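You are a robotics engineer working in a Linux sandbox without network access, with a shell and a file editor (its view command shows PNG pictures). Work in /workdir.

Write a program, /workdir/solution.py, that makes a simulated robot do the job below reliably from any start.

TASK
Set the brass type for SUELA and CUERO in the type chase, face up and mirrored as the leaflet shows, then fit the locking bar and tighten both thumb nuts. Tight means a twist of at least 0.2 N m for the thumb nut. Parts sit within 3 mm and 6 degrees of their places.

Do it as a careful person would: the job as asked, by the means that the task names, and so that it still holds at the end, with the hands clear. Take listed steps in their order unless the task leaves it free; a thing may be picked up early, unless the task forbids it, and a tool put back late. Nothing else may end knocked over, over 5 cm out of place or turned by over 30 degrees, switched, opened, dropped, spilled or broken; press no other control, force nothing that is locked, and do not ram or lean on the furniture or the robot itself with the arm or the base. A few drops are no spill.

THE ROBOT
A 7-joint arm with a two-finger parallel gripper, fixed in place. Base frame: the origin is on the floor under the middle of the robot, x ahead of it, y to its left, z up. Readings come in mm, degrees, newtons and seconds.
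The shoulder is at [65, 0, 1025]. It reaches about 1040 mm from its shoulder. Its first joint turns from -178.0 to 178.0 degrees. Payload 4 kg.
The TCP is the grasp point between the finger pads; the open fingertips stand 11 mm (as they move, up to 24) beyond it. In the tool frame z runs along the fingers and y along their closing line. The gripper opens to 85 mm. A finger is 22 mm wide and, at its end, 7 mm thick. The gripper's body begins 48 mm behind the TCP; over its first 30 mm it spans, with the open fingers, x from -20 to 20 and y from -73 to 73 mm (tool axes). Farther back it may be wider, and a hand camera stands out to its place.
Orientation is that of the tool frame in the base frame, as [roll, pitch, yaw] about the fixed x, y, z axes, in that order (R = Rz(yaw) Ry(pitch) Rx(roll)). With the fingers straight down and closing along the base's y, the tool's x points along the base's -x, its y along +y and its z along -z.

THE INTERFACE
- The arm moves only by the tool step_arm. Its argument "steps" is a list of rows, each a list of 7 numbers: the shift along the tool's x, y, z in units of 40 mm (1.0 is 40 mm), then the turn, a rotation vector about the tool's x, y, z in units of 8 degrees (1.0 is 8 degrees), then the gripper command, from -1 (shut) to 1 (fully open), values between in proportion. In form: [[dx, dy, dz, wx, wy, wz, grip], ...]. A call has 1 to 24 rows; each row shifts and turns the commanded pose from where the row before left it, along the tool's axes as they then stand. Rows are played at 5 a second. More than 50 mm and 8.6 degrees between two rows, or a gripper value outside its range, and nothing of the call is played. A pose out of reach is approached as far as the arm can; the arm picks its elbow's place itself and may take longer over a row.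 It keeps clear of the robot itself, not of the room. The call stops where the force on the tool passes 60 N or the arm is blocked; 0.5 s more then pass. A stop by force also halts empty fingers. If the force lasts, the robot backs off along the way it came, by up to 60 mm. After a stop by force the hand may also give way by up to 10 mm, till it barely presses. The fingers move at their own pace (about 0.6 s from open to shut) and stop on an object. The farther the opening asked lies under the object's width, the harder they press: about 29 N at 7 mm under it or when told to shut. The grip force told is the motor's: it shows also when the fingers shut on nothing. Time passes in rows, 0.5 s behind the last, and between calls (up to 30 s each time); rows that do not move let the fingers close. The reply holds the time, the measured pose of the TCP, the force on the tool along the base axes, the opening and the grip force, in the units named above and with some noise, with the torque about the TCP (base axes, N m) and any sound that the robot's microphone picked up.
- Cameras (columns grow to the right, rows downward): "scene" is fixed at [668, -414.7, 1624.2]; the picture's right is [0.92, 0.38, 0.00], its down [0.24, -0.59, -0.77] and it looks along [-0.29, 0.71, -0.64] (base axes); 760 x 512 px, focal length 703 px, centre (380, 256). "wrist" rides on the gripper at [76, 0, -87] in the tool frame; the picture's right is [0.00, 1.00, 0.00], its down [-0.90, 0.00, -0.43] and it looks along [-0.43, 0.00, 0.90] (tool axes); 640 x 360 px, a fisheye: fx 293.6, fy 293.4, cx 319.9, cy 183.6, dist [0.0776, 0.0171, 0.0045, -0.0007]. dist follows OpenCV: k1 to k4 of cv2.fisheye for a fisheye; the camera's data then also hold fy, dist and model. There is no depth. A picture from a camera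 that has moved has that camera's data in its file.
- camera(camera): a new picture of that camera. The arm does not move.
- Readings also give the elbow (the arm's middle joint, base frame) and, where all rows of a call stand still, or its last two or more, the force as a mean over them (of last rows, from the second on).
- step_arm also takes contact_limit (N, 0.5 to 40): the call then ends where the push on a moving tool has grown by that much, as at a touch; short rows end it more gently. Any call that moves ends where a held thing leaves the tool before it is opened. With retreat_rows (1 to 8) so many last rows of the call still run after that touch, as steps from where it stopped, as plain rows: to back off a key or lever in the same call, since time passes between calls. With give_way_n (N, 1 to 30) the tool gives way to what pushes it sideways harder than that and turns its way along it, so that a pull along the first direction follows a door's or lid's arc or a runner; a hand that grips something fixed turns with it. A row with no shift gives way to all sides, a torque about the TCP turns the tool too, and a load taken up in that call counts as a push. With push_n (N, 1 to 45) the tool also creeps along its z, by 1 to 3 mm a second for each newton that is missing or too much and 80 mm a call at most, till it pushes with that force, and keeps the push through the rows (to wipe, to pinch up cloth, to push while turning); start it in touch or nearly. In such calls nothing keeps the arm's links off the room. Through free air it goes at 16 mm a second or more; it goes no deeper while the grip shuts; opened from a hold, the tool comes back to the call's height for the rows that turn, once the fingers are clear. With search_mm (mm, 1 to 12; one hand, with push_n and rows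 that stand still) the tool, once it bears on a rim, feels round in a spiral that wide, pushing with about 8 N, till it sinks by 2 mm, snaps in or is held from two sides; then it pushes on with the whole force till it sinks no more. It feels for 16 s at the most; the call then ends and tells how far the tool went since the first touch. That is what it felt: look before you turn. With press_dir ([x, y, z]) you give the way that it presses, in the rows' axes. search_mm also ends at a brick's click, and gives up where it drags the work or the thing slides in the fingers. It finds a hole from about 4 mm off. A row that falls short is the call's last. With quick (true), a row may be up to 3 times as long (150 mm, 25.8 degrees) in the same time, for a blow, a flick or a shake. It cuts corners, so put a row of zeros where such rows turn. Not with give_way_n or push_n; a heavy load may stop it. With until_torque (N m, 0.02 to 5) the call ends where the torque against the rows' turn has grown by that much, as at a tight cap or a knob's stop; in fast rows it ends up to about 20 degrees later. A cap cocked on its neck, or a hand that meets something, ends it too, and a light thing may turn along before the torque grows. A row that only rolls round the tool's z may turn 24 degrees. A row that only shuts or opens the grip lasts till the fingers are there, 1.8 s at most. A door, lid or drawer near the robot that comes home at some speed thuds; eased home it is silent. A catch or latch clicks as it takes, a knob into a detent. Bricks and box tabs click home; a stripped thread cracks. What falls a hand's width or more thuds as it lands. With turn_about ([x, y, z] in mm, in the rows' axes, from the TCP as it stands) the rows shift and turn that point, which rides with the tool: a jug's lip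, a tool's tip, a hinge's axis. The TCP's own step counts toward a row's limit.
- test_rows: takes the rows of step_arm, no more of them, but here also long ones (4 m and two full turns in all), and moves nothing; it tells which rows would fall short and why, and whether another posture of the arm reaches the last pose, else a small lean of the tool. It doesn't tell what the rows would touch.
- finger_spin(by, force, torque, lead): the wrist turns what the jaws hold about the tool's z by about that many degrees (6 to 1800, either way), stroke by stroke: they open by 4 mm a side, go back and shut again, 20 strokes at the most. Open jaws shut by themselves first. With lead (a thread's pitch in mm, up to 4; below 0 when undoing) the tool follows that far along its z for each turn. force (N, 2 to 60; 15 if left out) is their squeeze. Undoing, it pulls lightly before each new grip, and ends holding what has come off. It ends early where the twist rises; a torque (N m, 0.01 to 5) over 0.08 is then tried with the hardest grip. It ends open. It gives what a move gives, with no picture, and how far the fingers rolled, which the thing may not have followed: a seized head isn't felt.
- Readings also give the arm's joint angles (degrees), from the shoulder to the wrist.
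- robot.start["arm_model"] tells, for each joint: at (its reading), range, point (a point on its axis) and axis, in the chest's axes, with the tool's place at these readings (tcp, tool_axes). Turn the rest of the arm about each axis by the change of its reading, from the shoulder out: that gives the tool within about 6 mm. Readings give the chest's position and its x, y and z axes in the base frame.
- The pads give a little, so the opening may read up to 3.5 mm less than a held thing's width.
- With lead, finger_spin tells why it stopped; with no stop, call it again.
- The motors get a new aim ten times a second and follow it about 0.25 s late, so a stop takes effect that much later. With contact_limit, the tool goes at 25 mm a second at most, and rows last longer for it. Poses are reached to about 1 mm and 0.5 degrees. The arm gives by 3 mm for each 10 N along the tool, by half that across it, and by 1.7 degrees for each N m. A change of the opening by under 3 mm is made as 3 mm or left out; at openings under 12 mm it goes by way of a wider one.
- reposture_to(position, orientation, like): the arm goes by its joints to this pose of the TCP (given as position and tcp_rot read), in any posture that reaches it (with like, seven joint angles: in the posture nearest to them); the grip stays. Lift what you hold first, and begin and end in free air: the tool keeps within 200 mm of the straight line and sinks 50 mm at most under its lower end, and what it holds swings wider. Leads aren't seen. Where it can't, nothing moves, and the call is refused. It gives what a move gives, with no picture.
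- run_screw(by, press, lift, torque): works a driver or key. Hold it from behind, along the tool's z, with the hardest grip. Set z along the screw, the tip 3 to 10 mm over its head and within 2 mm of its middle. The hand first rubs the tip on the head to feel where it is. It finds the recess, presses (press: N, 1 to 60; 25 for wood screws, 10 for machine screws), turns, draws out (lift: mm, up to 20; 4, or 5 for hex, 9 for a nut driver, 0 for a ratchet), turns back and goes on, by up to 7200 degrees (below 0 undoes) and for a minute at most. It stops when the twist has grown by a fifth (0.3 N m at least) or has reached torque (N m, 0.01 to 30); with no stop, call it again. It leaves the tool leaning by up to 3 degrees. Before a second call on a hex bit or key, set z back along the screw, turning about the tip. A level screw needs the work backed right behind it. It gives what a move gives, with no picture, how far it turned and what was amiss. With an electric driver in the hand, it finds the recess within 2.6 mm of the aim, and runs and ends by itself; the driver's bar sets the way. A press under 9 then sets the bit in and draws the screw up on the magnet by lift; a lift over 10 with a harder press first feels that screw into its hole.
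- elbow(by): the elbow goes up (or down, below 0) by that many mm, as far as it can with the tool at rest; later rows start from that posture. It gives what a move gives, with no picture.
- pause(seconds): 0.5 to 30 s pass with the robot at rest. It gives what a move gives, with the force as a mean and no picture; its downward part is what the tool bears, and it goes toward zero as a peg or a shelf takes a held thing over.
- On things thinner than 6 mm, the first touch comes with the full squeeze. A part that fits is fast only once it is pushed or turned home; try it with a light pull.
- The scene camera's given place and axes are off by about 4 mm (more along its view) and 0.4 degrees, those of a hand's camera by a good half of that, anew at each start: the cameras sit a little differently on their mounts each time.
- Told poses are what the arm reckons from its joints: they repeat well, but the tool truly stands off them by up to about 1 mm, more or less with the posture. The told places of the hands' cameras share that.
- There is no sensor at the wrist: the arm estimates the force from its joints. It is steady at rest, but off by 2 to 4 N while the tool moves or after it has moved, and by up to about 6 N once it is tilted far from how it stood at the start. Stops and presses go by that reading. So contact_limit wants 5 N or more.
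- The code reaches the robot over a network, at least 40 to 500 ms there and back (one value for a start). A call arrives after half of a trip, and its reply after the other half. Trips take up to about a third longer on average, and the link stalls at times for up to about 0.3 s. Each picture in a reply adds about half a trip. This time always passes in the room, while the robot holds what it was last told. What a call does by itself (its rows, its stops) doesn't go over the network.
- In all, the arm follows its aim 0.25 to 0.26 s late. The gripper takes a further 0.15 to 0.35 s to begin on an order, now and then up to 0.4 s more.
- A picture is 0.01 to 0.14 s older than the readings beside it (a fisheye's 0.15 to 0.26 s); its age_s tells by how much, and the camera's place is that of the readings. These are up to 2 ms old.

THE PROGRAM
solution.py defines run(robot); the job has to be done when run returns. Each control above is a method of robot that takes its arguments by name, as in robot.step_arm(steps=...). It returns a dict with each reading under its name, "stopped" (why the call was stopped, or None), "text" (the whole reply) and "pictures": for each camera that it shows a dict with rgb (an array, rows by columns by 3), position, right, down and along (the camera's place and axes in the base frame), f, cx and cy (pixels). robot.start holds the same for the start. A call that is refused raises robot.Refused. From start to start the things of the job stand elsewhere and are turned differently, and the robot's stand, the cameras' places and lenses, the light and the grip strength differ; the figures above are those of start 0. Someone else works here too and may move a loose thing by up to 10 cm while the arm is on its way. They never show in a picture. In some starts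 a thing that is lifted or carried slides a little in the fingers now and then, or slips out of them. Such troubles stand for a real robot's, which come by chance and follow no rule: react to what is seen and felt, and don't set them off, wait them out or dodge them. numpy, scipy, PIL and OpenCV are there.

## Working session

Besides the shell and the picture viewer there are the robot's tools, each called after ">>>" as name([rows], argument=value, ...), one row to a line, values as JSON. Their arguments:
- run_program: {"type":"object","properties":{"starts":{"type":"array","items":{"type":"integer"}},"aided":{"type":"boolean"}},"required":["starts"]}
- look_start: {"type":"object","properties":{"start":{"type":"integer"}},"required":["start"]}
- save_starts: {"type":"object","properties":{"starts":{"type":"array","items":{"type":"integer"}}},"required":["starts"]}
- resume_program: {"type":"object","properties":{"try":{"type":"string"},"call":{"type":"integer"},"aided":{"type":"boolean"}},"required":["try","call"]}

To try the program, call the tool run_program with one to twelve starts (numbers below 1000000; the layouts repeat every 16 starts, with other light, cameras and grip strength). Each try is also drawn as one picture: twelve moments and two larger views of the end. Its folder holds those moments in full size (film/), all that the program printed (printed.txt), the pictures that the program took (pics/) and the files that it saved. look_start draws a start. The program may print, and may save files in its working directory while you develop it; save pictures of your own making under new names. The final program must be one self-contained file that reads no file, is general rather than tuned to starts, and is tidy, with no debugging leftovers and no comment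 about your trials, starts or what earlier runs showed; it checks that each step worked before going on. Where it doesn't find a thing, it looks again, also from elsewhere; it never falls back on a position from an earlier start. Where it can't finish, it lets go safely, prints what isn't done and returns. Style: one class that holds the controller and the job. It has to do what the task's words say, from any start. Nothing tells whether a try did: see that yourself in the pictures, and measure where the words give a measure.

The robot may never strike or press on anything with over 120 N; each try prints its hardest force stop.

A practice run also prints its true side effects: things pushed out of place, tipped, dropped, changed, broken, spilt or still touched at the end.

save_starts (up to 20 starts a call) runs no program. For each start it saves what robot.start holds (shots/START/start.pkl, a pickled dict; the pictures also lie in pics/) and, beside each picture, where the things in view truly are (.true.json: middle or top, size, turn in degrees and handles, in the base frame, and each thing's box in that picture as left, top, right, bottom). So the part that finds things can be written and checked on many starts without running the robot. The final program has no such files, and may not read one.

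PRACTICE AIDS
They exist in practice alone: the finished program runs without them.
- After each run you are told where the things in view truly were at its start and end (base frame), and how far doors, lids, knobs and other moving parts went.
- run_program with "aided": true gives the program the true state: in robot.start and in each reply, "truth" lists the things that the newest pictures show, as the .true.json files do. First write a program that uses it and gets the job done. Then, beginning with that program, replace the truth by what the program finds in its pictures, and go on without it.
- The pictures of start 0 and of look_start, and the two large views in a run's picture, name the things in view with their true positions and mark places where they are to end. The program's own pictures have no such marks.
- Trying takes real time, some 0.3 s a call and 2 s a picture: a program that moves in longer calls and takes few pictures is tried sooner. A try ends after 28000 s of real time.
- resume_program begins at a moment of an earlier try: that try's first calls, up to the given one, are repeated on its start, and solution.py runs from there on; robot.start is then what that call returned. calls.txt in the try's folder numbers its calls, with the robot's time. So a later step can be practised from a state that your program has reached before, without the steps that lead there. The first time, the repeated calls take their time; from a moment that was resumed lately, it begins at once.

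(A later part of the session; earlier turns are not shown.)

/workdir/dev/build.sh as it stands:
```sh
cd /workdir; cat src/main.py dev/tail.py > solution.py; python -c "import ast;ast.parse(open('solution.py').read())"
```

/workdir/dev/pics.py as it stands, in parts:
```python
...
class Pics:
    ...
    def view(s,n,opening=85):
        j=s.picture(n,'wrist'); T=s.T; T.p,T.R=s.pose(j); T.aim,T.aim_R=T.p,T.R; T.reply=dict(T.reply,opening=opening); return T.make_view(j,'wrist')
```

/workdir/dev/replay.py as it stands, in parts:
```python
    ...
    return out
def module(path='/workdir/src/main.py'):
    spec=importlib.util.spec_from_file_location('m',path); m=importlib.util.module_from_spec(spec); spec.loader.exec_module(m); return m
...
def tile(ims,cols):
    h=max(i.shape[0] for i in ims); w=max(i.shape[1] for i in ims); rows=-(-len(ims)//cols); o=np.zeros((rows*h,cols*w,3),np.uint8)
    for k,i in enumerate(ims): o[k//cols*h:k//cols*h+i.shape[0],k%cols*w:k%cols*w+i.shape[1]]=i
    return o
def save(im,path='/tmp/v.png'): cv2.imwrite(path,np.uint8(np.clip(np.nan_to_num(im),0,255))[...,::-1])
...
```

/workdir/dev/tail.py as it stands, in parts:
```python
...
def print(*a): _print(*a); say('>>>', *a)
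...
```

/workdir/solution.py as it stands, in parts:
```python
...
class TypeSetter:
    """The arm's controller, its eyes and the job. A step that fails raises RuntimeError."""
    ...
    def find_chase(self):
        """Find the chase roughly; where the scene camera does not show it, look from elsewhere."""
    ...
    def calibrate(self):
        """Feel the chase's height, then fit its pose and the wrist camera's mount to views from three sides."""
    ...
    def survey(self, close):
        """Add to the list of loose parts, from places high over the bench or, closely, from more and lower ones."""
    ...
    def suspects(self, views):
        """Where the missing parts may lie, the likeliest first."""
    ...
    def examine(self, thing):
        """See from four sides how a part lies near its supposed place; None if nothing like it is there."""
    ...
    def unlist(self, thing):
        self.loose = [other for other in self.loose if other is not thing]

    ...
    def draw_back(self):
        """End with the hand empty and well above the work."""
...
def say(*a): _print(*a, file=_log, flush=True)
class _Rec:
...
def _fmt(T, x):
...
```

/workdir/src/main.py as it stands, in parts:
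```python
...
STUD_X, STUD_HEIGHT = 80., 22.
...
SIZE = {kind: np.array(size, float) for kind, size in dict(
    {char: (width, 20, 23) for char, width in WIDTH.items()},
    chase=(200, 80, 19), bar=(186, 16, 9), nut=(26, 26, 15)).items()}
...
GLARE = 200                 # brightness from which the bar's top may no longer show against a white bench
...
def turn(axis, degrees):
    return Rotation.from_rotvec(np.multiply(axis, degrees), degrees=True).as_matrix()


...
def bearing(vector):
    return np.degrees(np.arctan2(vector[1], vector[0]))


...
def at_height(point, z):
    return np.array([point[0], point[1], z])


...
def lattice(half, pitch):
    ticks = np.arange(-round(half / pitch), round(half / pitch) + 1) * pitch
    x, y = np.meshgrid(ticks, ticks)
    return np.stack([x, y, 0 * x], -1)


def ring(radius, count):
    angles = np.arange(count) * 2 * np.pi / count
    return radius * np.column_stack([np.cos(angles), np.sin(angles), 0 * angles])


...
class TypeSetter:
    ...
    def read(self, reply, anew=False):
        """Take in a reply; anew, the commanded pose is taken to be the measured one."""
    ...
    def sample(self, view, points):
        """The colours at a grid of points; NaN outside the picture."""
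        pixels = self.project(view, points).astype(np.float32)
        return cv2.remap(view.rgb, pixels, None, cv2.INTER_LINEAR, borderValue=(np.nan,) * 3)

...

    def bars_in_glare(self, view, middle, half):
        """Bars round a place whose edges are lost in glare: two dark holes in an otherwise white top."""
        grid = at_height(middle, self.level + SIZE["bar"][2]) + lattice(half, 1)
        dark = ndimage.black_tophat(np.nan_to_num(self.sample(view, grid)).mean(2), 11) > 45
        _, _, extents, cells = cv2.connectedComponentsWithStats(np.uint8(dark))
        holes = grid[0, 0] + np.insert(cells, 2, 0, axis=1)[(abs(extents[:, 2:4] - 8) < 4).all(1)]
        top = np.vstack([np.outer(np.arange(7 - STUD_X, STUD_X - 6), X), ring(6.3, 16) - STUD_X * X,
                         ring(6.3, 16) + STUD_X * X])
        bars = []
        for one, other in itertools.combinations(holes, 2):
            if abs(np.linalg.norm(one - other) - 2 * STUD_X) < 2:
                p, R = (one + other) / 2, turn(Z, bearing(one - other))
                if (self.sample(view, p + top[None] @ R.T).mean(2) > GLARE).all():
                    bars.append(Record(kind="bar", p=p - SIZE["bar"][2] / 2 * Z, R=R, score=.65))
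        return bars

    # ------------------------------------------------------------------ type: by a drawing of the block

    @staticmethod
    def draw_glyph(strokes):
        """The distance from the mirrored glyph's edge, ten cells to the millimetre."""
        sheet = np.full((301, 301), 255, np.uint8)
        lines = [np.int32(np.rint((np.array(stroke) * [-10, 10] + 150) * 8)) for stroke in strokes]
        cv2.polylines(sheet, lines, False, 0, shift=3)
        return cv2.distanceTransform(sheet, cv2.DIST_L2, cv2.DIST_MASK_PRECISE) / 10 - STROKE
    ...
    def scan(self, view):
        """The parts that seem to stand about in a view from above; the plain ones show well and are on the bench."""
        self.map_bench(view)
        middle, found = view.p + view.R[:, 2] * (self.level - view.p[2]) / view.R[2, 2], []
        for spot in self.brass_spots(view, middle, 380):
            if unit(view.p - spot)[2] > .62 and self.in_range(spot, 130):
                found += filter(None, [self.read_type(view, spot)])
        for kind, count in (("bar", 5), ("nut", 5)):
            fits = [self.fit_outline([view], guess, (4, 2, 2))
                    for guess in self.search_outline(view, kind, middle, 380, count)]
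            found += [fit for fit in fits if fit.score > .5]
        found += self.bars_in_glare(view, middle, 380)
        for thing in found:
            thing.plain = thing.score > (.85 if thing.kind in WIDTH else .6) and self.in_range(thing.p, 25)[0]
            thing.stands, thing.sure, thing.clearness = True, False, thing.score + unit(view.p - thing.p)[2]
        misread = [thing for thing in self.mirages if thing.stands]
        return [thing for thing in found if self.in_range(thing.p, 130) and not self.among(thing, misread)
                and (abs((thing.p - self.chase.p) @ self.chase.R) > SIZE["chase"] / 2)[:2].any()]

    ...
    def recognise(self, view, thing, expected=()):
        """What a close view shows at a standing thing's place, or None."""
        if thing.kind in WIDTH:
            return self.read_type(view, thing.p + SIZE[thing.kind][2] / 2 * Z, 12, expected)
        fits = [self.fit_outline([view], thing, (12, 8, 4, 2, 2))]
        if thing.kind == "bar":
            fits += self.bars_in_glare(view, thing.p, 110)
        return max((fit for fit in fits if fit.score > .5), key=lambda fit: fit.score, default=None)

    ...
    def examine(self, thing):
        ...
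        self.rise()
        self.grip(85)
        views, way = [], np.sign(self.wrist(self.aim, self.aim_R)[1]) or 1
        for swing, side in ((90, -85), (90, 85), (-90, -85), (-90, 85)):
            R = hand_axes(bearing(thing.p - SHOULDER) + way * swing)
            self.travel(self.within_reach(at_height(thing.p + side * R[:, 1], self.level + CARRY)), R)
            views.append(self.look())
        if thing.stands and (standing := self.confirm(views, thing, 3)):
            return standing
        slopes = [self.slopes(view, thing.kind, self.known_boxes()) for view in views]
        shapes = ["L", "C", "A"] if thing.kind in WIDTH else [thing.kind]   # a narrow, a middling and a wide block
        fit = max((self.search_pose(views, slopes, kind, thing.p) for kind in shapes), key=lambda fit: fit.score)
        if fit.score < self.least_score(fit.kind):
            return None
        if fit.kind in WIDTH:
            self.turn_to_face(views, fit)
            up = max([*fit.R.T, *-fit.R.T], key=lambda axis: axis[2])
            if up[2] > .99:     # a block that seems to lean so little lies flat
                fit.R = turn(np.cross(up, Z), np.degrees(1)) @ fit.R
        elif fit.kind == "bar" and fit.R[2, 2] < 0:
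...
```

>>> run_program(starts=[112,208], aided=true)

```text
start 112: the program ran to its end; ended at 1306 s after 794 calls; force stops 0; side effects: none; picture: runs/037_start112/film.png
truly, at the start (base frame, mm): letter s type middle [574.0, 483.0, 752.0], turned 168.0 degrees; letter u type middle [308.0, 806.0, 752.0], turned 86.0 degrees; letter e type middle [291.0, 390.0, 752.0], turned 78.0 degrees; letter l type middle [258.0, 618.0, 752.0], turned -124.0 degrees; letter a type middle [472.0, 340.0, 752.0], turned -30.0 degrees; letter c type middle [258.0, 729.0, 752.0], turned -94.0 degrees; letter u type middle [604.0, 401.0, 752.0], turned 29.0 degrees; letter e type middle [214.0, 574.0, 752.0], turned -117.0 degrees; letter r type middle [255.0, 425.0, 752.0], turned -8.0 degrees; letter o type middle [197.0, 526.0, 752.0], turned 90.0 degrees; locking bar middle [436.0, 658.0, 744.0], turned -18.0 degrees; thumb nut middle [88.0, 608.0, 747.0], turned 54.0 degrees; thumb nut middle [450.0, 247.0, 747.0], turned 152.0 degrees; letter t type middle [488.0, 304.0, 752.0], turned -35.0 degrees; heel lift middle [619.0, 276.0, 744.0], turned -10.0 degrees; type chase middle [362.0, 518.0, 760.0], turned -45.0 degrees
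truly, at the end (base frame, mm): letter s type middle [428.0, 537.0, 764.0], turned 135.0 degrees; letter u type middle [390.0, 522.0, 764.0], turned -45.0 degrees; letter e type middle [406.0, 559.0, 764.0], turned -45.0 degrees; letter l type middle [396.0, 569.0, 764.0], turned -45.0 degrees; letter a type middle [384.0, 582.0, 764.0], turned -45.0 degrees; letter c type middle [402.0, 510.0, 764.0], turned -45.0 degrees; letter u type middle [417.0, 549.0, 764.0], turned -45.0 degrees; letter e type middle [379.0, 533.0, 764.0], turned -45.0 degrees; letter r type middle [369.0, 543.0, 764.0], turned -45.0 degrees; letter o type middle [356.0, 556.0, 764.0], turned 135.0 degrees; locking bar middle [391.0, 547.0, 763.0], turned -45.0 degrees; thumb nut middle [335.0, 604.0, 775.0], turned -12.0 degrees; thumb nut middle [448.0, 490.0, 775.0], turned 149.0 degrees; type chase middle [361.0, 517.0, 760.0], turned -45.0 degrees; letter m type middle [276.0, 686.0, 752.0], turned -51.0 degrees; leaflet middle [554.0, 791.0, 873.0], turned -45.0 degrees
Trouble: the fingers missed C
The job is done.

start 208: the program ran to its end; ended at 1268 s after 735 calls; force stops 0; side effects: none; picture: runs/037_start208/film.png
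truly, at the start (base frame, mm): letter s type middle [574.0, 483.0, 752.0], turned 168.0 degrees; letter u type middle [308.0, 806.0, 752.0], turned 86.0 degrees; letter e type middle [291.0, 390.0, 752.0], turned 78.0 degrees; letter l type middle [258.0, 618.0, 752.0], turned -124.0 degrees; letter a type middle [472.0, 340.0, 752.0], turned -30.0 degrees; letter c type middle [258.0, 729.0, 752.0], turned -94.0 degrees; letter u type middle [603.0, 401.0, 752.0], turned 29.0 degrees; letter e type middle [214.0, 575.0, 752.0], turned -117.0 degrees; letter r type middle [255.0, 425.0, 752.0], turned -8.0 degrees; letter o type middle [197.0, 526.0, 752.0], turned 90.0 degrees; locking bar middle [435.0, 658.0, 744.0], turned -18.0 degrees; thumb nut middle [88.0, 608.0, 747.0], turned 54.0 degrees; thumb nut middle [450.0, 247.0, 747.0], turned 152.0 degrees; type chase middle [362.0, 518.0, 760.0], turned -45.0 degrees; letter t type middle [488.0, 304.0, 752.0], turned -35.0 degrees; letter m type middle [276.0, 686.0, 752.0], turned -51.0 degrees
truly, at the end (base frame, mm): letter s type middle [428.0, 537.0, 764.0], turned 135.0 degrees; letter u type middle [390.0, 522.0, 764.0], turned -45.0 degrees; letter e type middle [406.0, 560.0, 764.0], turned -45.0 degrees; letter l type middle [397.0, 570.0, 764.0], turned -45.0 degrees; letter a type middle [385.0, 582.0, 764.0], turned -45.0 degrees; letter c type middle [402.0, 510.0, 764.0], turned -45.0 degrees; letter u type middle [417.0, 549.0, 764.0], turned -45.0 degrees; letter e type middle [379.0, 533.0, 764.0], turned -45.0 degrees; letter r type middle [369.0, 544.0, 764.0], turned -45.0 degrees; letter o type middle [356.0, 557.0, 764.0], turned -45.0 degrees; locking bar middle [392.0, 547.0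, 763.0], turned -45.0 degrees; thumb nut middle [448.0, 491.0, 775.0], turned 7.0 degrees; thumb nut middle [335.0, 604.0, 775.0], turned 153.0 degrees; type chase middle [362.0, 517.0, 760.0], turned -45.0 degrees; letter m type middle [276.0, 686.0, 752.0], turned -51.0 degrees; leaflet middle [553.0, 791.0, 873.0], turned -45.0 degrees
The job is done.
```

```bash
cd /workdir; grep -v -E 'stroke|check_chase' runs/037_start112/log.txt | cut -c1-230
```

```text
28 t41 calibrate chase[391.09 548.24 748.7 ] y-44.9 s0.90 level 739.2 mount [-1.84 -1.12 -1.63 -0.49  0.14  0.11]
43 t76 survey E1.92 O1.92 M1.89 L1.88 C1.86 A1.86 T1.85 S1.82 R1.78 U1.75 E1.75 nut1.59 nut1.59 bar1.58 missing ['U']
43 t76 review_rows True
82 t186 survey O1.94 U1.94 E1.94 L1.93 R1.93 E1.92 M1.89 C1.88 S1.88 A1.87 T1.85 U1.77 nut1.73 nut1.71 bar1.59 missing []
82 t186 review_rows True
87 t201 recognise S[572.82 482.81 750.7 ] y-11.7 s0.94 (err [-1.2 -0.2 -1.3] -180)
92 t209 take held [-4.61  0.   24.39] final True lean [-0.  0. -1.] open 20.0 F 39.4 J [ 46.  68.  11.  30. -10.  82. 128.]
98 t217 hover  TRUE slide [-0.5  0.7 -1. ] tilt 0
101 t226 lower 29.00 19.00 0 -14.00 -> True at [28.47 19.69 14.1 ] held [-4.69  0.   24.39] under -6.9 F [-0.4, 1.1, 1.4]
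108 t233 seated S True packed 33.0 [33.47 18.73 14.  ] yaw 0.9 s0.92
108 t233 set_letter ===== S [33.47 19.   14.  ]
113 t242 recognise U[601.52 401.23 750.7 ] y28.8 s0.93 (err [-2.5  0.2 -1.3] -0)
118 t251 take held [ 4.64  0.   24.4 ] final True lean [ 0. -0. -1.] open 20.0 F 39.4 J [ 44.  62.  21.  46. -19.  75.   1.]
124 t262 hover  TRUE slide [ 1.6 -1.  -1. ] tilt 0
127 t270 lower 13.47 19.00 0 -14.00 -> True at [13.44 19.65 14.1 ] held [ 4.97  0.   24.4 ] under -6.9 F [1.4, -0.9, 1.2]
134 t278 seated U True packed 17.0 [16.27 19.42 14.  ] yaw -0.4 s0.92
134 t278 set_letter ===== U [16.27 19.   14.  ]
139 t286 recognise E[290.4  390.73 750.7 ] y78.1 s0.95 (err [-0.6  0.7 -1.3] 0)
145 t295 take held [-5.26  0.   24.47] final True lean [-0.   -0.01 -1.  ] open 20.0 F 40.3 J [  65.   38.   13.   96.  -11.   48. -150.]
151 t312 hover  TRUE slide [-0.7  0.4 -0.9] tilt 0
154 t320 lower -3.23 19.00 0 -14.00 -> True at [-3.34 19.86 14.02] held [-5.78  0.   24.47] under -7.0 F [0.5, 0.0, 0.8]
161 t327 seated E True packed 1.5 [ 1.71 18.86 14.  ] yaw 0.7 s0.95
161 t327 set_letter ===== E [ 1.71 19.   14.  ]
166 t335 recognise L[255.78 617.11 750.7 ] y-123.2 s0.88 (err [-2.2 -0.9 -1.3] 1)
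171 t344 take held [-5.96  0.   25.1 ] final True lean [-0.  0. -1.] open 20.0 F 39.5 J [ 79.  59.  19.  52. -17.  71.  -7.]
177 t354 hover  TRUE slide [-0.   0.4 -0.7] tilt 0
180 t362 lower -15.79 19.00 0 -14.00 -> True at [-15.73  19.49  14.13] held [-5.54  0.   25.1 ] under -6.9 F [-0.3, 0.3, 1.0]
187 t370 seated L True packed -12.0 [-12.27  18.73  14.  ] yaw 0.5 s0.92
187 t370 set_letter ===== L [-12.27  19.    14.  ]
192 t376 recognise A[471.13 340.38 750.7 ] y-29.3 s0.91 (err [-0.9  0.4 -1.3] 1)
197 t384 take held [-3.03  0.   24.61] final True lean [ 0. -0. -1.] open 20.0 F 39.9 J [ 42.  42.   3.  86.  -3.  52. 113.]
203 t392 hover  TRUE slide [-0.9  0.6 -0.5] tilt 0
206 t400 lower -29.63 19.00 0 -14.00 -> True at [-29.73  19.38  14.1 ] held [-3.75  0.   24.61] under -6.9 F [-0.3, -0.6, 2.2]
210 t404 seated A True packed -28.0 [-29.91  18.95  14.  ] yaw 0.5 s0.91
210 t404 set_letter ===== A [-29.91  19.    14.  ]
216 t412 recognise C[255.49 728.12 750.7 ] y-93.9 s0.92 (err [-2.5 -0.9 -1.3] 0)
>>> Trouble: the fingers missed C
244 t476 survey O1.90 E1.89 M1.88 T1.86 R1.78 U1.74 C1.63 nut1.59 nut1.59 bar1.58 missing []
259 t502 recognise C[164.52 706.18 750.7 ] y-103.0 s0.83 (err [-1.5  0.2 -1.3] -0)
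259 t502 recognise C[163.97 706.79 750.7 ] y-107.9 s0.79 (err [-2.   0.8 -1.3] -5)
259 t502 recognise C[164.81 706.38 750.7 ] y-103.7 s0.93 (err [-1.2  0.4 -1.3] -1)
259 t502 recognise C[164.9  705.58 750.7 ] y-102.7 s0.96 (err [-1.1 -0.4 -1.3] 0)
259 t502 examine C[164.55 706.23 750.7 ] y-102.7 (err [-1.4  0.2 -1.3] 0) stands True z [0. 0. 1.]
263 t511 seated A True packed -28.0 [-30.32  18.79  14.  ] yaw -0.3 s0.82
263 t511 review_rows True
267 t516 recognise C[164.96 705.69 750.7 ] y-103.0 s0.96 (err [-1.  -0.3 -1.3] -0)
274 t527 take held [-0.77  0.   17.89] final False lean [ 0.01  0.07 -1.  ] open 16.5 F 39.6 J [ 84.  59.  13.  50. -12.  68.  93.]
281 t540 park C[124.59 550.88 750.7 ] y-74.3 (err [-1.4 -0.1 -1.3] -0) z [ 0. -0.  1.] lean [-0.  0. -1.] J [ 85.  45.   4.  80.  -3.  55. 115.]
286 t548 recognise C[125.08 549.97 750.7 ] y-73.5 s0.93 (err [-0.9 -1.  -1.3] 1)
292 t558 take held [-4.24  0.   24.79] final True lean [-0. -0. -1.] open 20.0 F 39.5 J [82. 50.  1. 70. -1. 60. 26.]
298 t566 hover  TRUE slide [-0.4  0.6 -0.7] tilt 0
301 t575 lower 29.90 -19.00 0 -14.00 -> True at [ 30.05 -19.27  14.11] held [-3.97  0.   24.79] under -6.9 F [0.5, -0.2, 1.0]
308 t582 seated C True packed 33.9 [ 34.32 -18.75  14.  ] yaw 0.5 s0.95
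308 t582 set_letter ===== C [ 34.32 -19.    14.  ]
314 t592 recognise U[305.92 806.14 750.7 ] y85.3 s0.93 (err [-2.1  0.1 -1.3] -1)
321 t602 take held [ 1.26  0.   21.78] final False lean [ 0.03  0.47 -0.88] open 20.0 F 39.6 J [ 70.  62.   6.  49. -20.  44.  28.]
328 t614 park U[164.59 650.88 750.7 ] y95.4 (err [-1.4 -2.1 -1.3] 0) z [-0.  0.  1.] lean [-0.04  0.47 -0.88] J [ 74.  44.  -4.  92. -18.  18.  35.]
331 t617 recognise U[164.21 652.28 750.7 ] y96.5 s0.90 (err [-1.8 -0.7 -1.3] 2)
336 t626 take held [ 3.94 -0.   24.59] final True lean [ 0.01 -0.   -1.  ] open 20.0 F 39.5 J [85. 59. 10. 51. -9. 71. 21.]
342 t638 hover  TRUE slide [ 1.1 -0.6 -1.3] tilt 0
345 t646 lower 13.82 -19.00 0 -14.00 -> True at [ 13.69 -18.66  13.62] held [ 3.85 -0.   24.59] under -7.4 F [-1.4, -0.7, 1.2]
352 t653 seated U True packed 17.4 [ 16.12 -18.69  14.  ] yaw -0.3 s0.92
352 t653 set_letter ===== U [ 16.12 -19.    14.  ]
357 t662 recognise E[212.   573.75 750.7 ] y-116.2 s0.88 (err [-2.  -0.3 -1.3] 1)
362 t672 take held [-5.9  -0.   24.27] final True lean [ 0.  0. -1.] open 20.0 F 39.3 J [ 83.  51.  16.  69. -14.  62.  -2.]
368 t681 hover  TRUE slide [-0.5  0.5 -1.3] tilt 0
371 t689 lower -3.38 -19.00 0 -14.00 -> True at [ -3.47 -18.86  14.36] held [-5.54 -0.   24.27] under -6.6 F [-0.6, -1.1, 0.4]
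378 t696 seated E True packed 1.9 [  1.66 -19.32  14.  ] yaw -0.1 s0.93
378 t696 set_letter ===== E [  1.66 -19.    14.  ]
383 t702 recognise R[254.33 424.57 750.7 ] y-8.2 s0.95 (err [-0.7 -0.4 -1.3] -0)
389 t711 take held [-4.63  0.   24.4 ] final True lean [-0.  0. -1.] open 20.0 F 40.0 J [ 56.  40. -12.  93.  10.  48. 100.]
395 t718 hover  TRUE slide [-0.6  0.6 -0.6] tilt 0
398 t726 lower -17.34 -19.00 0 -14.00 -> True at [-16.59 -19.11  13.82] held [-4.73  0.   24.4 ] under -7.2 F [-0.2, -1.5, 1.4]
405 t733 seated R True packed -13.1 [-12.7  -18.65  14.  ] yaw -0.5 s0.93
405 t733 set_letter ===== R [-12.7 -19.   14. ]
410 t740 recognise O[195.07 525.63 750.7 ] y-88.2 s0.89 (err [-1.9 -0.4 -1.3] -178)
415 t749 take held [-3.66 -0.   24.6 ] final True lean [-0.   -0.01 -1.  ] open 20.0 F 39.9 J [77. 44.  3. 82. -3. 54. 19.]
421 t758 hover  TRUE slide [-0.5  0.4 -0.8] tilt 0
424 t766 lower -31.30 -19.00 0 -14.00 -> True at [-31.43 -18.43  14.2 ] held [-3.14 -0.   24.6 ] under -6.8 F [-0.4, -1.0, 1.9]
428 t769 seated O True packed -30.1 [-31.46 -18.97  14.  ] yaw 0.3 s0.93
428 t769 set_letter ===== O [-31.46 -19.    14.  ]
434 t776 recognise bar[434.34 657.89 743.7 ] y-18.3 s0.65 (err [-1.7 -0.1 -0.3] -0)
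440 t785 take held [ 0.3  -0.   24.32] final True lean [ 0.05  0.13 -0.99] open 16.5 F 40.2 J [ 60.  71.   4.  24.  -5.  78. 103.]
446 t792 hover  TRUE slide [-1.   0.2 -0.8] tilt 8
449 t798 lower 0 0 22.00 11.52 0 -> False at [ 0.22  0.48 25.02] held [ 0.08 -0.   24.98] under 11.0 F [-0.5, -0.3, -1.2]
456 t809 press_on -0.10
461 t816 press_on -0.10
465 t820 recognise nut[448.47 247.79 746.7 ] y7.5 s0.56 (err [-1.5  0.8 -0.3] -144)
472 t830 take held [-0.28 -0.   20.6 ] final True lean [ 0.  0. -1.] open 25.5 F 39.4 J [ 42.  40.  16.  93. -14.  49.  93.]
476 t834 hover  TRUE slide [-1.  -0.1 -1.5] tilt 0
479 t840 lower 80.00 0 22.00 12.00 -> True at [80.68 -0.06 31.5 ] held [-0.28 -0.   20.6 ] under 14.5 F [0.6, -1.5, 1.0]
485 t847 recognise nut[ 86.29 607.3  746.7 ] y-1.8 s0.92 (err [-1.7 -0.7 -0.3] -56)
492 t856 take held [-0.6  0.  20.8] final True lean [-0.01  0.   -1.  ] open 26.0 F 40.1 J [85. 49.  2. 71. -2. 60. 94.]
506 t872 hover  TRUE slide [-0.9  0.7 -1.3] tilt 1
509 t878 lower -80.00 0 22.00 12.00 -> True at [-80.2    0.22  31.8 ] held [-0.6  0.  20.8] under 14.8 F [-0.3, -1.6, 0.6]
523 t895 press_on 6.00
657 t1096 press_on 0.30
668 t1110 press_on 6.00
792 t1303 press_on 0.40
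>>> The job is done.
```

View /workdir/runs/037_start112/film.png

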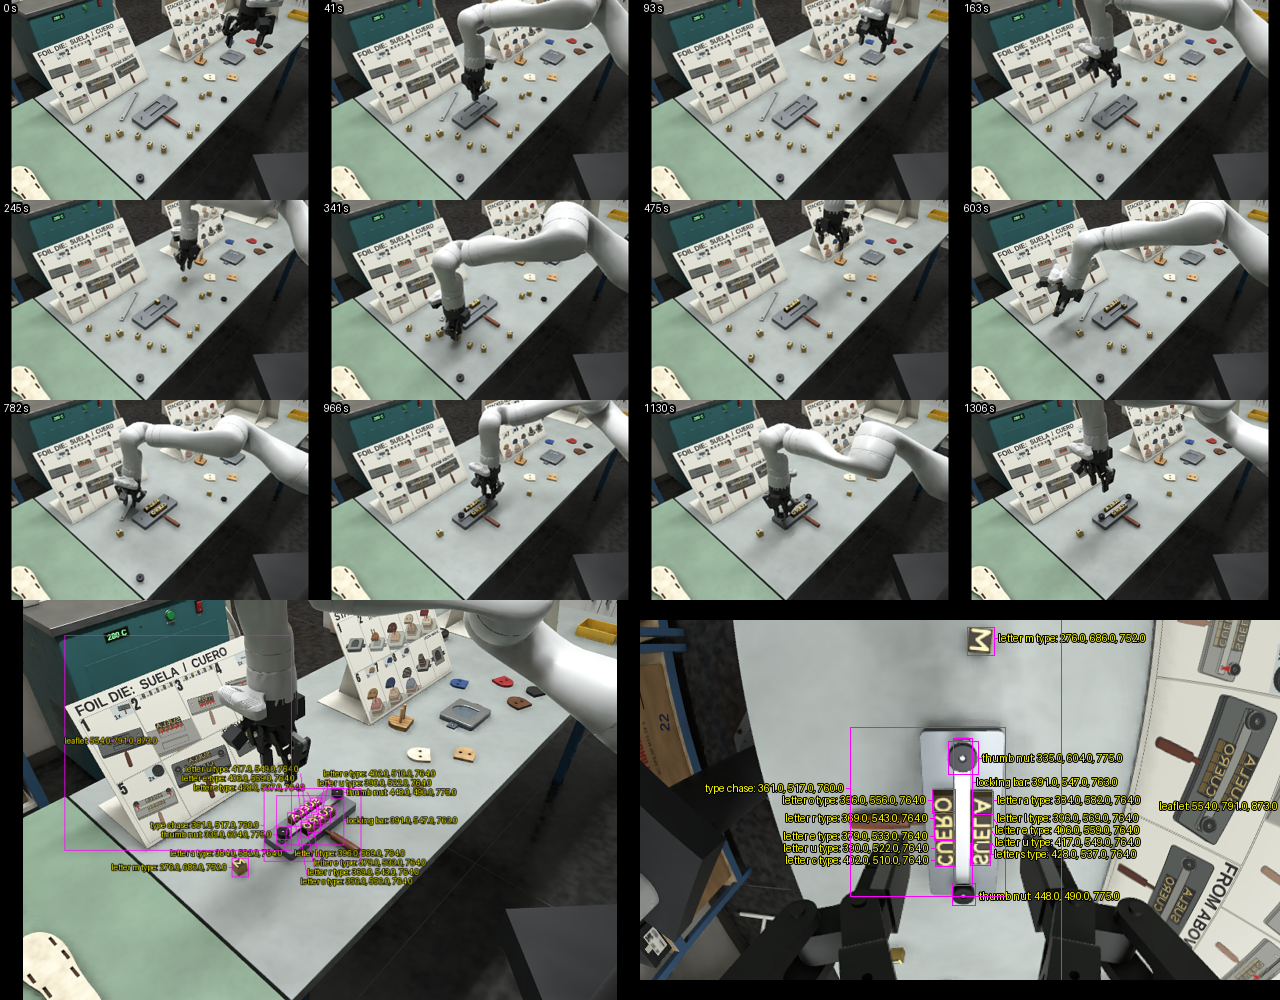

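```bash
cd /workdir; sh dev/build.sh; cat >> solution.py <<'E'
_sp = TypeSetter.search_pose
def _search_pose(T, views, slopes, kind, spot):
    r = _sp(T, views, slopes, kind, spot); say('   search_pose', _fmt(T, r), r.R[:, 2]); return r
TypeSetter.search_pose = _search_pose
def run(robot):
    T = TypeSetter(_Rec(robot)); T.find_chase(); T.calibrate(); views = T.survey(False)
    bar = next(t for t in T.loose if t.kind == 'bar'); T.unlist(bar)
    T.suspects(views)
    T.examine(bar)
    bar.stands = False
    T.examine(bar)
    T.draw_back()
E
```

```text
(no output)
```

>>> run_program(starts=[112,23], aided=true)

```text
start 112: the program ran to its end; ended at 145 s after 75 calls; force stops 0; side effects: none; picture: runs/038_start112/film.png
truly, at the start (base frame, mm): letter s type middle [574.0, 483.0, 752.0], turned 168.0 degrees; letter u type middle [308.0, 806.0, 752.0], turned 86.0 degrees; letter e type middle [291.0, 390.0, 752.0], turned 78.0 degrees; letter l type middle [258.0, 618.0, 752.0], turned -124.0 degrees; letter a type middle [472.0, 340.0, 752.0], turned -30.0 degrees; letter c type middle [258.0, 729.0, 752.0], turned -94.0 degrees; letter u type middle [604.0, 401.0, 752.0], turned 29.0 degrees; letter e type middle [214.0, 574.0, 752.0], turned -117.0 degrees; letter r type middle [255.0, 425.0, 752.0], turned -8.0 degrees; letter o type middle [197.0, 526.0, 752.0], turned 90.0 degrees; locking bar middle [436.0, 658.0, 744.0], turned -18.0 degrees; thumb nut middle [88.0, 608.0, 747.0], turned 54.0 degrees; thumb nut middle [450.0, 247.0, 747.0], turned 152.0 degrees; letter t type middle [488.0, 304.0, 752.0], turned -35.0 degrees; heel lift middle [619.0, 276.0, 744.0], turned -10.0 degrees; type chase middle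 [362.0, 518.0, 760.0], turned -45.0 degrees
truly, at the end (base frame, mm): letter s type middle [574.0, 483.0, 752.0], turned 168.0 degrees; letter u type middle [308.0, 806.0, 752.0], turned 86.0 degrees; letter e type middle [291.0, 390.0, 752.0], turned 78.0 degrees; letter l type middle [258.0, 618.0, 752.0], turned -124.0 degrees; letter a type middle [472.0, 340.0, 752.0], turned -30.0 degrees; letter c type middle [258.0, 729.0, 752.0], turned -94.0 degrees; letter u type middle [604.0, 401.0, 752.0], turned 29.0 degrees; letter e type middle [214.0, 574.0, 752.0], turned -117.0 degrees; letter r type middle [255.0, 425.0, 752.0], turned -8.0 degrees; letter o type middle [197.0, 526.0, 752.0], turned 90.0 degrees; locking bar middle [436.0, 658.0, 744.0], turned -18.0 degrees; thumb nut middle [88.0, 608.0, 747.0], turned 54.0 degrees; thumb nut middle [450.0, 247.0, 747.0], turned 152.0 degrees; type chase middle [362.0, 518.0, 761.0], turned -45.0 degrees; letter m type middle [276.0, 686.0, 752.0], turned -51.0 degrees; leaflet middle [554.0, 791.0, 873.0], turned -45.0 degrees

start 23: the program ran to its end; ended at 143 s after 77 calls; force stops 0; side effects: none; picture: runs/038_start23/film.png
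truly, at the start (base frame, mm): letter s type middle [367.0, 285.0, 752.0], turned -86.0 degrees; letter u type middle [309.0, 280.0, 752.0], turned -46.0 degrees; letter e type middle [538.0, 264.0, 752.0], turned 121.0 degrees; letter l type middle [253.0, 364.0, 752.0], turned -139.0 degrees; letter a type middle [477.0, 319.0, 752.0], turned -59.0 degrees; letter c type middle [247.0, 588.0, 752.0], turned -151.0 degrees; letter u type middle [654.0, 377.0, 752.0], turned -145.0 degrees; letter e type middle [198.0, 495.0, 752.0], turned -143.0 degrees; letter r type middle [645.0, 310.0, 752.0], turned 39.0 degrees; letter o type middle [181.0, 404.0, 752.0], turned -82.0 degrees; locking bar middle [500.0, 478.0, 744.0], turned 138.0 degrees; thumb nut middle [423.0, 573.0, 747.0], turned 138.0 degrees; thumb nut middle [427.0, 278.0, 747.0], turned -83.0 degrees; letter t type middle [488.0, 233.0, 752.0], turned -35.0 degrees; heel lift middle [617.0, 91.0, 744.0], turned -115.0 degrees; heel lift middle [619.0, 205.0, 744.0], turned -10.0 degrees
truly, at the end (base frame, mm): letter s type middle [367.0, 285.0, 752.0], turned -86.0 degrees; letter u type middle [309.0, 280.0, 752.0], turned -46.0 degrees; letter e type middle [538.0, 264.0, 752.0], turned 121.0 degrees; letter l type middle [253.0, 364.0, 752.0], turned -139.0 degrees; letter a type middle [477.0, 319.0, 752.0], turned -59.0 degrees; letter c type middle [247.0, 588.0, 752.0], turned -151.0 degrees; letter u type middle [654.0, 377.0, 752.0], turned -145.0 degrees; letter e type middle [198.0, 495.0, 752.0], turned -143.0 degrees; letter r type middle [645.0, 310.0, 752.0], turned 39.0 degrees; letter o type middle [181.0, 404.0, 752.0], turned -82.0 degrees; locking bar middle [500.0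, 478.0, 744.0], turned 138.0 degrees; thumb nut middle [423.0, 573.0, 747.0], turned 138.0 degrees; thumb nut middle [427.0, 278.0, 747.0], turned -83.0 degrees; type chase middle [362.0, 447.0, 761.0], turned -45.0 degrees; letter t type middle [488.0, 233.0, 752.0], turned -35.0 degrees; leaflet middle [552.0, 653.0, 873.0], turned -45.0 degrees
```

```bash
cd /workdir; cp dev/main_v032.py solution.py; for r in runs/038_*; do echo $r; cut -c1-330 $r/log.txt; done
```

```text
runs/038_start112
28 t44 calibrate chase[391.05 548.17 748.6 ] y-44.8 s0.88 level 739.1 mount [-1.92 -1.23 -1.44 -0.52  0.16  0.08]
43 t80 survey E1.92 O1.90 M1.89 L1.88 T1.85 A1.85 C1.85 S1.83 R1.77 U1.75 E1.73 nut1.61 nut1.59 bar1.58 missing ['U']
   search_pose C[613.13 721.39 752.56] y-95.3 s6.44 (err [355.1  -7.6   0.6] -1) [-0.84  0.43  0.35]
   search_pose C[665.48 728.24 764.46] y76.1 s0.18 (err [407.5  -0.8  12.5] 170) [0.47 0.41 0.78]
   search_pose C[619.41 737.25 735.98] y-5.4 s6.95 (err [361.4   8.3 -16. ] 89) [-0.53 -0.56 -0.64]
   search_pose C[758.13 783.97 784.34] y31.2 s11.29 (err [500.1  55.   32.3] 125) [-0.59  0.8  -0.14]
   search_pose C[405.03 801.59 756.48] y-126.6 s0.19 (err [147.   72.6   4.5] -33) [ 0.74 -0.65  0.18]
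   search_pose bar[633.4  906.45 751.75] y148.4 s88.19 (err [197.4 248.5   7.8] 166) [0.45 0.41 0.79]
   search_pose bar[705.97 637.69 750.86] y-139.4 s70.62 (err [270.  -20.3   6.9] -121) [ 0.64 -0.65 -0.41]
   search_pose bar[675.06 748.23 772.22] y-55.8 s65.79 (err [239.1  90.2  28.2] -38) [0.51 0.42 0.75]
   search_pose bar[349.73 529.85 742.94] y-47.7 s45.57 (err [ -86.3 -128.2   -1.1] -30) [-0.26  0.   -0.97]
   search_pose bar[393.12 671.62 744.54] y165.0 s54.62 (err [-42.9  13.6   0.5] -177) [ 0.11  0.63 -0.77]
43 t80 suspects C[758.13 783.97 784.34] y31.2 s11.29 (err [500.1  55.   32.3] 125) bar[633.4  906.45 751.75] y148.4 s88.19 (err [197.4 248.5   7.8] 166) bar[705.97 637.69 750.86] y-139.4 s70.62 (err [270.  -20.3   6.9] -121) C[619.41 737.25 735.98] y-5.4 s6.95 (err [361.4   8.3 -16. ] 89)
58 t118 recognise bar[434.18 658.65 743.6 ] y-18.2 s0.65 (err [-1.8  0.7 -0.4] -0)
58 t118 recognise None
58 t118 recognise None
58 t118 recognise None
   search_pose bar[434.62 661.27 740.81] y161.2 s107.22 (err [-1.4  3.3 -3.2] 179) [-0.19 -0.49  0.85]
58 t118 examine None
   search_pose bar[437.18 661.1  738.81] y-14.9 s87.19 (err [ 1.2  3.1 -5.2] 3) [-0.05 -0.53  0.85]
73 t141 examine None
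runs/038_start23
28 t42 calibrate chase[392.96 477.48 749.3 ] y-45.0 s0.91 level 739.8 mount [ 0.32 -1.28 -3.25 -0.43  0.02 -0.19]
43 t77 survey C1.92 E1.92 A1.92 nut1.91 U1.89 T1.88 E1.87 M1.86 S1.83 L1.82 O1.77 U1.76 nut1.65 bar1.61 missing ['R']
   search_pose C[143.96 319.69 782.68] y-133.1 s5.07 (err [-103.  -268.3   30.7] 18) [-0.02  0.84  0.55]
   search_pose C[103.02 336.97 765.65] y170.6 s4.82 (err [-144.  -251.    13.7] -38) [ 0.11 -0.82 -0.56]
   search_pose C[302.3  169.83 787.79] y39.5 s2.46 (err [  55.3 -418.2   35.8] -169) [-0.36  0.9   0.25]
   search_pose C[489.42 711.65 754.71] y-142.7 s2.05 (err [242.4 123.6   2.7] 8) [ 0.64 -0.76  0.03]
   search_pose C[459.64 608.31 770.56] y-132.8 s1.41 (err [212.6  20.3  18.6] 18) [ 0.55  0.01 -0.84]
   search_pose bar[516.41 833.76 753.01] y155.6 s66.27 (err [ 16.4 355.8   9. ] 18) [ 0.24  0.75 -0.62]
   search_pose bar[458.46 498.89 737.8 ] y139.7 s80.92 (err [-41.5  20.9  -6.2] 2) [0.67 0.71 0.22]
   search_pose bar[438.1  517.62 738.59] y-45.0 s78.00 (err [-61.9  39.6  -5.4] 177) [0.66 0.71 0.22]
   search_pose bar[375.54 822.83 756.22] y57.4 s45.06 (err [-124.5  344.8   12.2] -81) [-0.88  0.35  0.31]
   search_pose bar[299.32 356.89 733.51] y44.0 s39.69 (err [-200.7 -121.1  -10.5] -94) [ 0.47 -0.44  0.76]
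43 t77 suspects bar[458.46 498.89 737.8 ] y139.7 s80.92 (err [-41.5  20.9  -6.2] 2) bar[438.1  517.62 738.59] y-45.0 s78.00 (err [-61.9  39.6  -5.4] 177) bar[516.41 833.76 753.01] y155.6 s66.27 (err [ 16.4 355.8   9. ] 18)
58 t115 recognise bar[501.17 477.64 744.3 ] y-42.4 s0.74 (err [ 1.2 -0.4  0.3] 180)
58 t115 recognise bar[501.56 477.47 744.3 ] y-42.6 s0.57 (err [ 1.6 -0.5  0.3] 179)
58 t115 recognise None
58 t115 recognise bar[500.64 477.47 744.3 ] y-42.5 s0.72 (err [ 0.6 -0.5  0.3] 180)
58 t115 examine bar[501.12 477.53 744.3 ] y-42.4 (err [ 1.1 -0.5  0.3] 180) stands True z [0. 0. 1.]
   search_pose bar[500.81 476.51 745.71] y-42.4 s215.55 (err [ 0.8 -1.5  1.7] 180) [-0.09 -0.11 -0.99]
75 t139 examine None
```

```bash
cd /workdir; python3 - <<'E'
s=open('src/main.py').read()
a=s.index('    def bars_in_glare'); b=s.index('    # ------------------------------------------------------------------ type: by a drawing')
s=s[:a]+'''    def bars_in_glare(self, views, middle, half):
        """Bars round a place whose edges are lost in glare: two dark holes in an otherwise white top."""
        grid = at_height(middle, self.level + SIZE["bar"][2]) + lattice(half, 1)
        light = np.max([np.nan_to_num(self.sample(view, grid)).mean(2) for view in views], 0)
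        _, _, extents, cells = cv2.connectedComponentsWithStats(np.uint8(ndimage.black_tophat(light, 11) > 45))
        holes = np.insert(cells, 2, 0, axis=1)[(abs(extents[:, 2:4] - 8) < 4).all(1)]
        bars = []
        for one, other in itertools.combinations(holes, 2):
            if abs(np.linalg.norm(other - one) - 2 * STUD_X) < 2:
                top = np.vstack([one + ring(6.3, 16), np.linspace(one, other, 161)[7:-7], other + ring(6.3, 16)])
                if ndimage.map_coordinates(light, top.T[[1, 0]], order=1).min() > GLARE:
                    bars.append(Record(kind="bar", p=grid[0, 0] + (one + other - SIZE["bar"] * Z) / 2,
                                       R=turn(Z, bearing(other - one)), score=.65, stands=True))
        return bars

'''+s[b:]
s=s.replace('self.bars_in_glare(view, middle, 380)','self.bars_in_glare([view], middle, 380)').replace('self.bars_in_glare(view, thing.p, 110)','self.bars_in_glare([view], thing.p, 110)')
s=s.replace('''            return standing
        slopes =''','''            return standing
        if thing.kind == "bar" and (bars := self.bars_in_glare(views, thing.p, 160)):
            return bars[0]
        slopes =''')
open('src/main.py','w').write(s)
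E
cat > /tmp/h4.py <<'E'
import sys; sys.path.insert(0,'/workdir/dev')
from pics import *
m=module(); ims=[]
for run,true in (('038_start112',[436,658,744]),('038_start23',[500,478,744])):
    P=Pics(run,m); T=P.T; print(P.ns)
    for ns in (P.ns[11:15],P.ns[15:19]):
        views=[P.view(n) for n in ns]
        print(run,ns,[(b.p,m.bearing(b.R[:,0])) for b in T.bars_in_glare(views,np.array(true,float),160)])
        grid=m.at_height(true,T.level+9)+m.lattice(130,1)
        ls=[np.nan_to_num(T.sample(v,grid)) for v in views]
        ims+=ls+[np.max(ls,0)]
    for n in P.ns[1:11]:
        v=P.view(n); mid=v.p+v.R[:,2]*(T.level-v.p[2])/v.R[2,2]
        print(n,[(b.p,round(m.bearing(b.R[:,0]),1)) for b in T.bars_in_glare([v],mid,380)])
save(tile([np.uint8(i) for i in ims],5))
E
python3 /tmp/h4.py
```

```text
[0, 6, 10, 13, 20, 26, 29, 43, 47, 51, 55, 60, 63, 70, 73, 78, 81, 87, 90]
038_start112 [60, 63, 70, 73] [(array([435.71, 657.77, 744.5 ]), np.float64(162.01444889752491))]
038_start112 [78, 81, 87, 90] [(array([435.5 , 657.66, 744.5 ]), np.float64(162.026807696571))]
6 [(array([435.46, 657.63, 744.5 ]), np.float64(161.9))]
10 []
13 [(array([435.62, 657.96, 744.5 ]), np.float64(162.0))]
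20 []
26 []
29 []
43 []
47 [(array([435.83, 657.51, 744.5 ]), np.float64(161.8))]
51 [(array([435.68, 657.86, 744.5 ]), np.float64(162.0))]
55 []
[0, 6, 10, 13, 19, 25, 28, 42, 46, 50, 54, 59, 63, 69, 72, 77, 80, 86, 92]
038_start23 [59, 63, 69, 72] [(array([501.63, 476.25, 744.5 ]), np.float64(137.551025703462))]
038_start23 [77, 80, 86, 92] [(array([501.62, 476.35, 744.5 ]), np.float64(137.5159930583379))]
6 [(array([502.37, 475.22, 744.5 ]), np.float64(137.7))]
10 [(array([502.23, 475.89, 744.5 ]), np.float64(137.7))]
13 []
19 [(array([501.69, 476.31, 744.5 ]), np.float64(137.6))]
25 []
28 []
42 []
46 []
50 [(array([502.23, 477.23, 744.5 ]), np.float64(137.5))]
54 [(array([502.03, 477.33, 744.5 ]), np.float64(137.6))]
```

View /tmp/v.png

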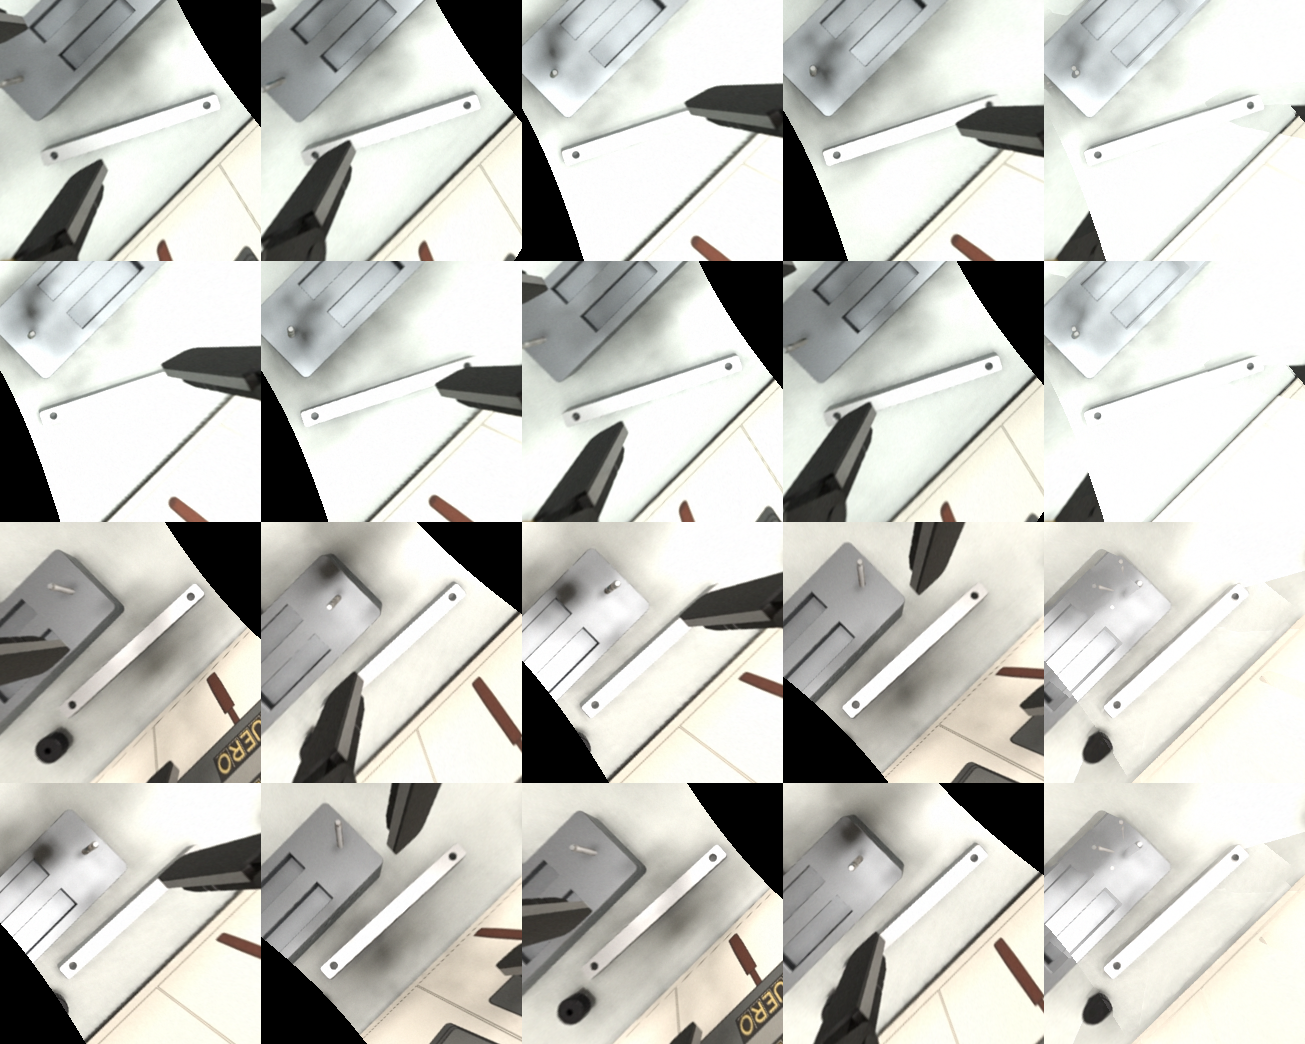

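```bash
cd /workdir; cp src/main.py solution.py; cp src/main.py dev/main_v039.py; awk 'length>120' solution.py; python3 -m pyflakes solution.py 2>&1 | head; diff dev/main_v032.py solution.py
```

```text
python3.13: No module named pyflakes
41a42
> GLARE = 200                 # brightness from which the bar's top may no longer show against a white bench
464a466,480
>     def bars_in_glare(self, views, middle, half):
>         """Bars round a place whose edges are lost in glare: two dark holes in an otherwise white top."""
>         grid = at_height(middle, self.level + SIZE["bar"][2]) + lattice(half, 1)
>         light = np.max([np.nan_to_num(self.sample(view, grid)).mean(2) for view in views], 0)
>         _, _, extents, cells = cv2.connectedComponentsWithStats(np.uint8(ndimage.black_tophat(light, 11) > 45))
>         holes = np.insert(cells, 2, 0, axis=1)[(abs(extents[:, 2:4] - 8) < 4).all(1)]
>         bars = []
>         for one, other in itertools.combinations(holes, 2):
>             if abs(np.linalg.norm(other - one) - 2 * STUD_X) < 2:
>                 top = np.vstack([one + ring(6.3, 16), np.linspace(one, other, 161)[7:-7], other + ring(6.3, 16)])
>                 if ndimage.map_coordinates(light, top.T[[1, 0]], order=1).min() > GLARE:
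>                     bars.append(Record(kind="bar", p=grid[0, 0] + (one + other - SIZE["bar"] * Z) / 2,
>                                        R=turn(Z, bearing(other - one)), score=.65, stands=True))
>         return bars
> 
830a847
>         found += self.bars_in_glare([view], middle, 380)
897,898c914,917
<         fit = self.fit_outline([view], thing, (12, 8, 4, 2, 2))
<         return fit if fit.score > .5 else None
---
>         fits = [self.fit_outline([view], thing, (12, 8, 4, 2, 2))]
>         if thing.kind == "bar":
>             fits += self.bars_in_glare([view], thing.p, 110)
>         return max((fit for fit in fits if fit.score > .5), key=lambda fit: fit.score, default=None)
919a939,940
>         if thing.kind == "bar" and (bars := self.bars_in_glare(views, thing.p, 160)):
>             return bars[0]
1049c1070
<             if seen.kind in "SO" and seen.R[:, 0] @ thing.R[:, 0] < 0:
---
>             if seen.kind in ("S", "O", "bar") and seen.R[:, 0] @ thing.R[:, 0] < 0:
```

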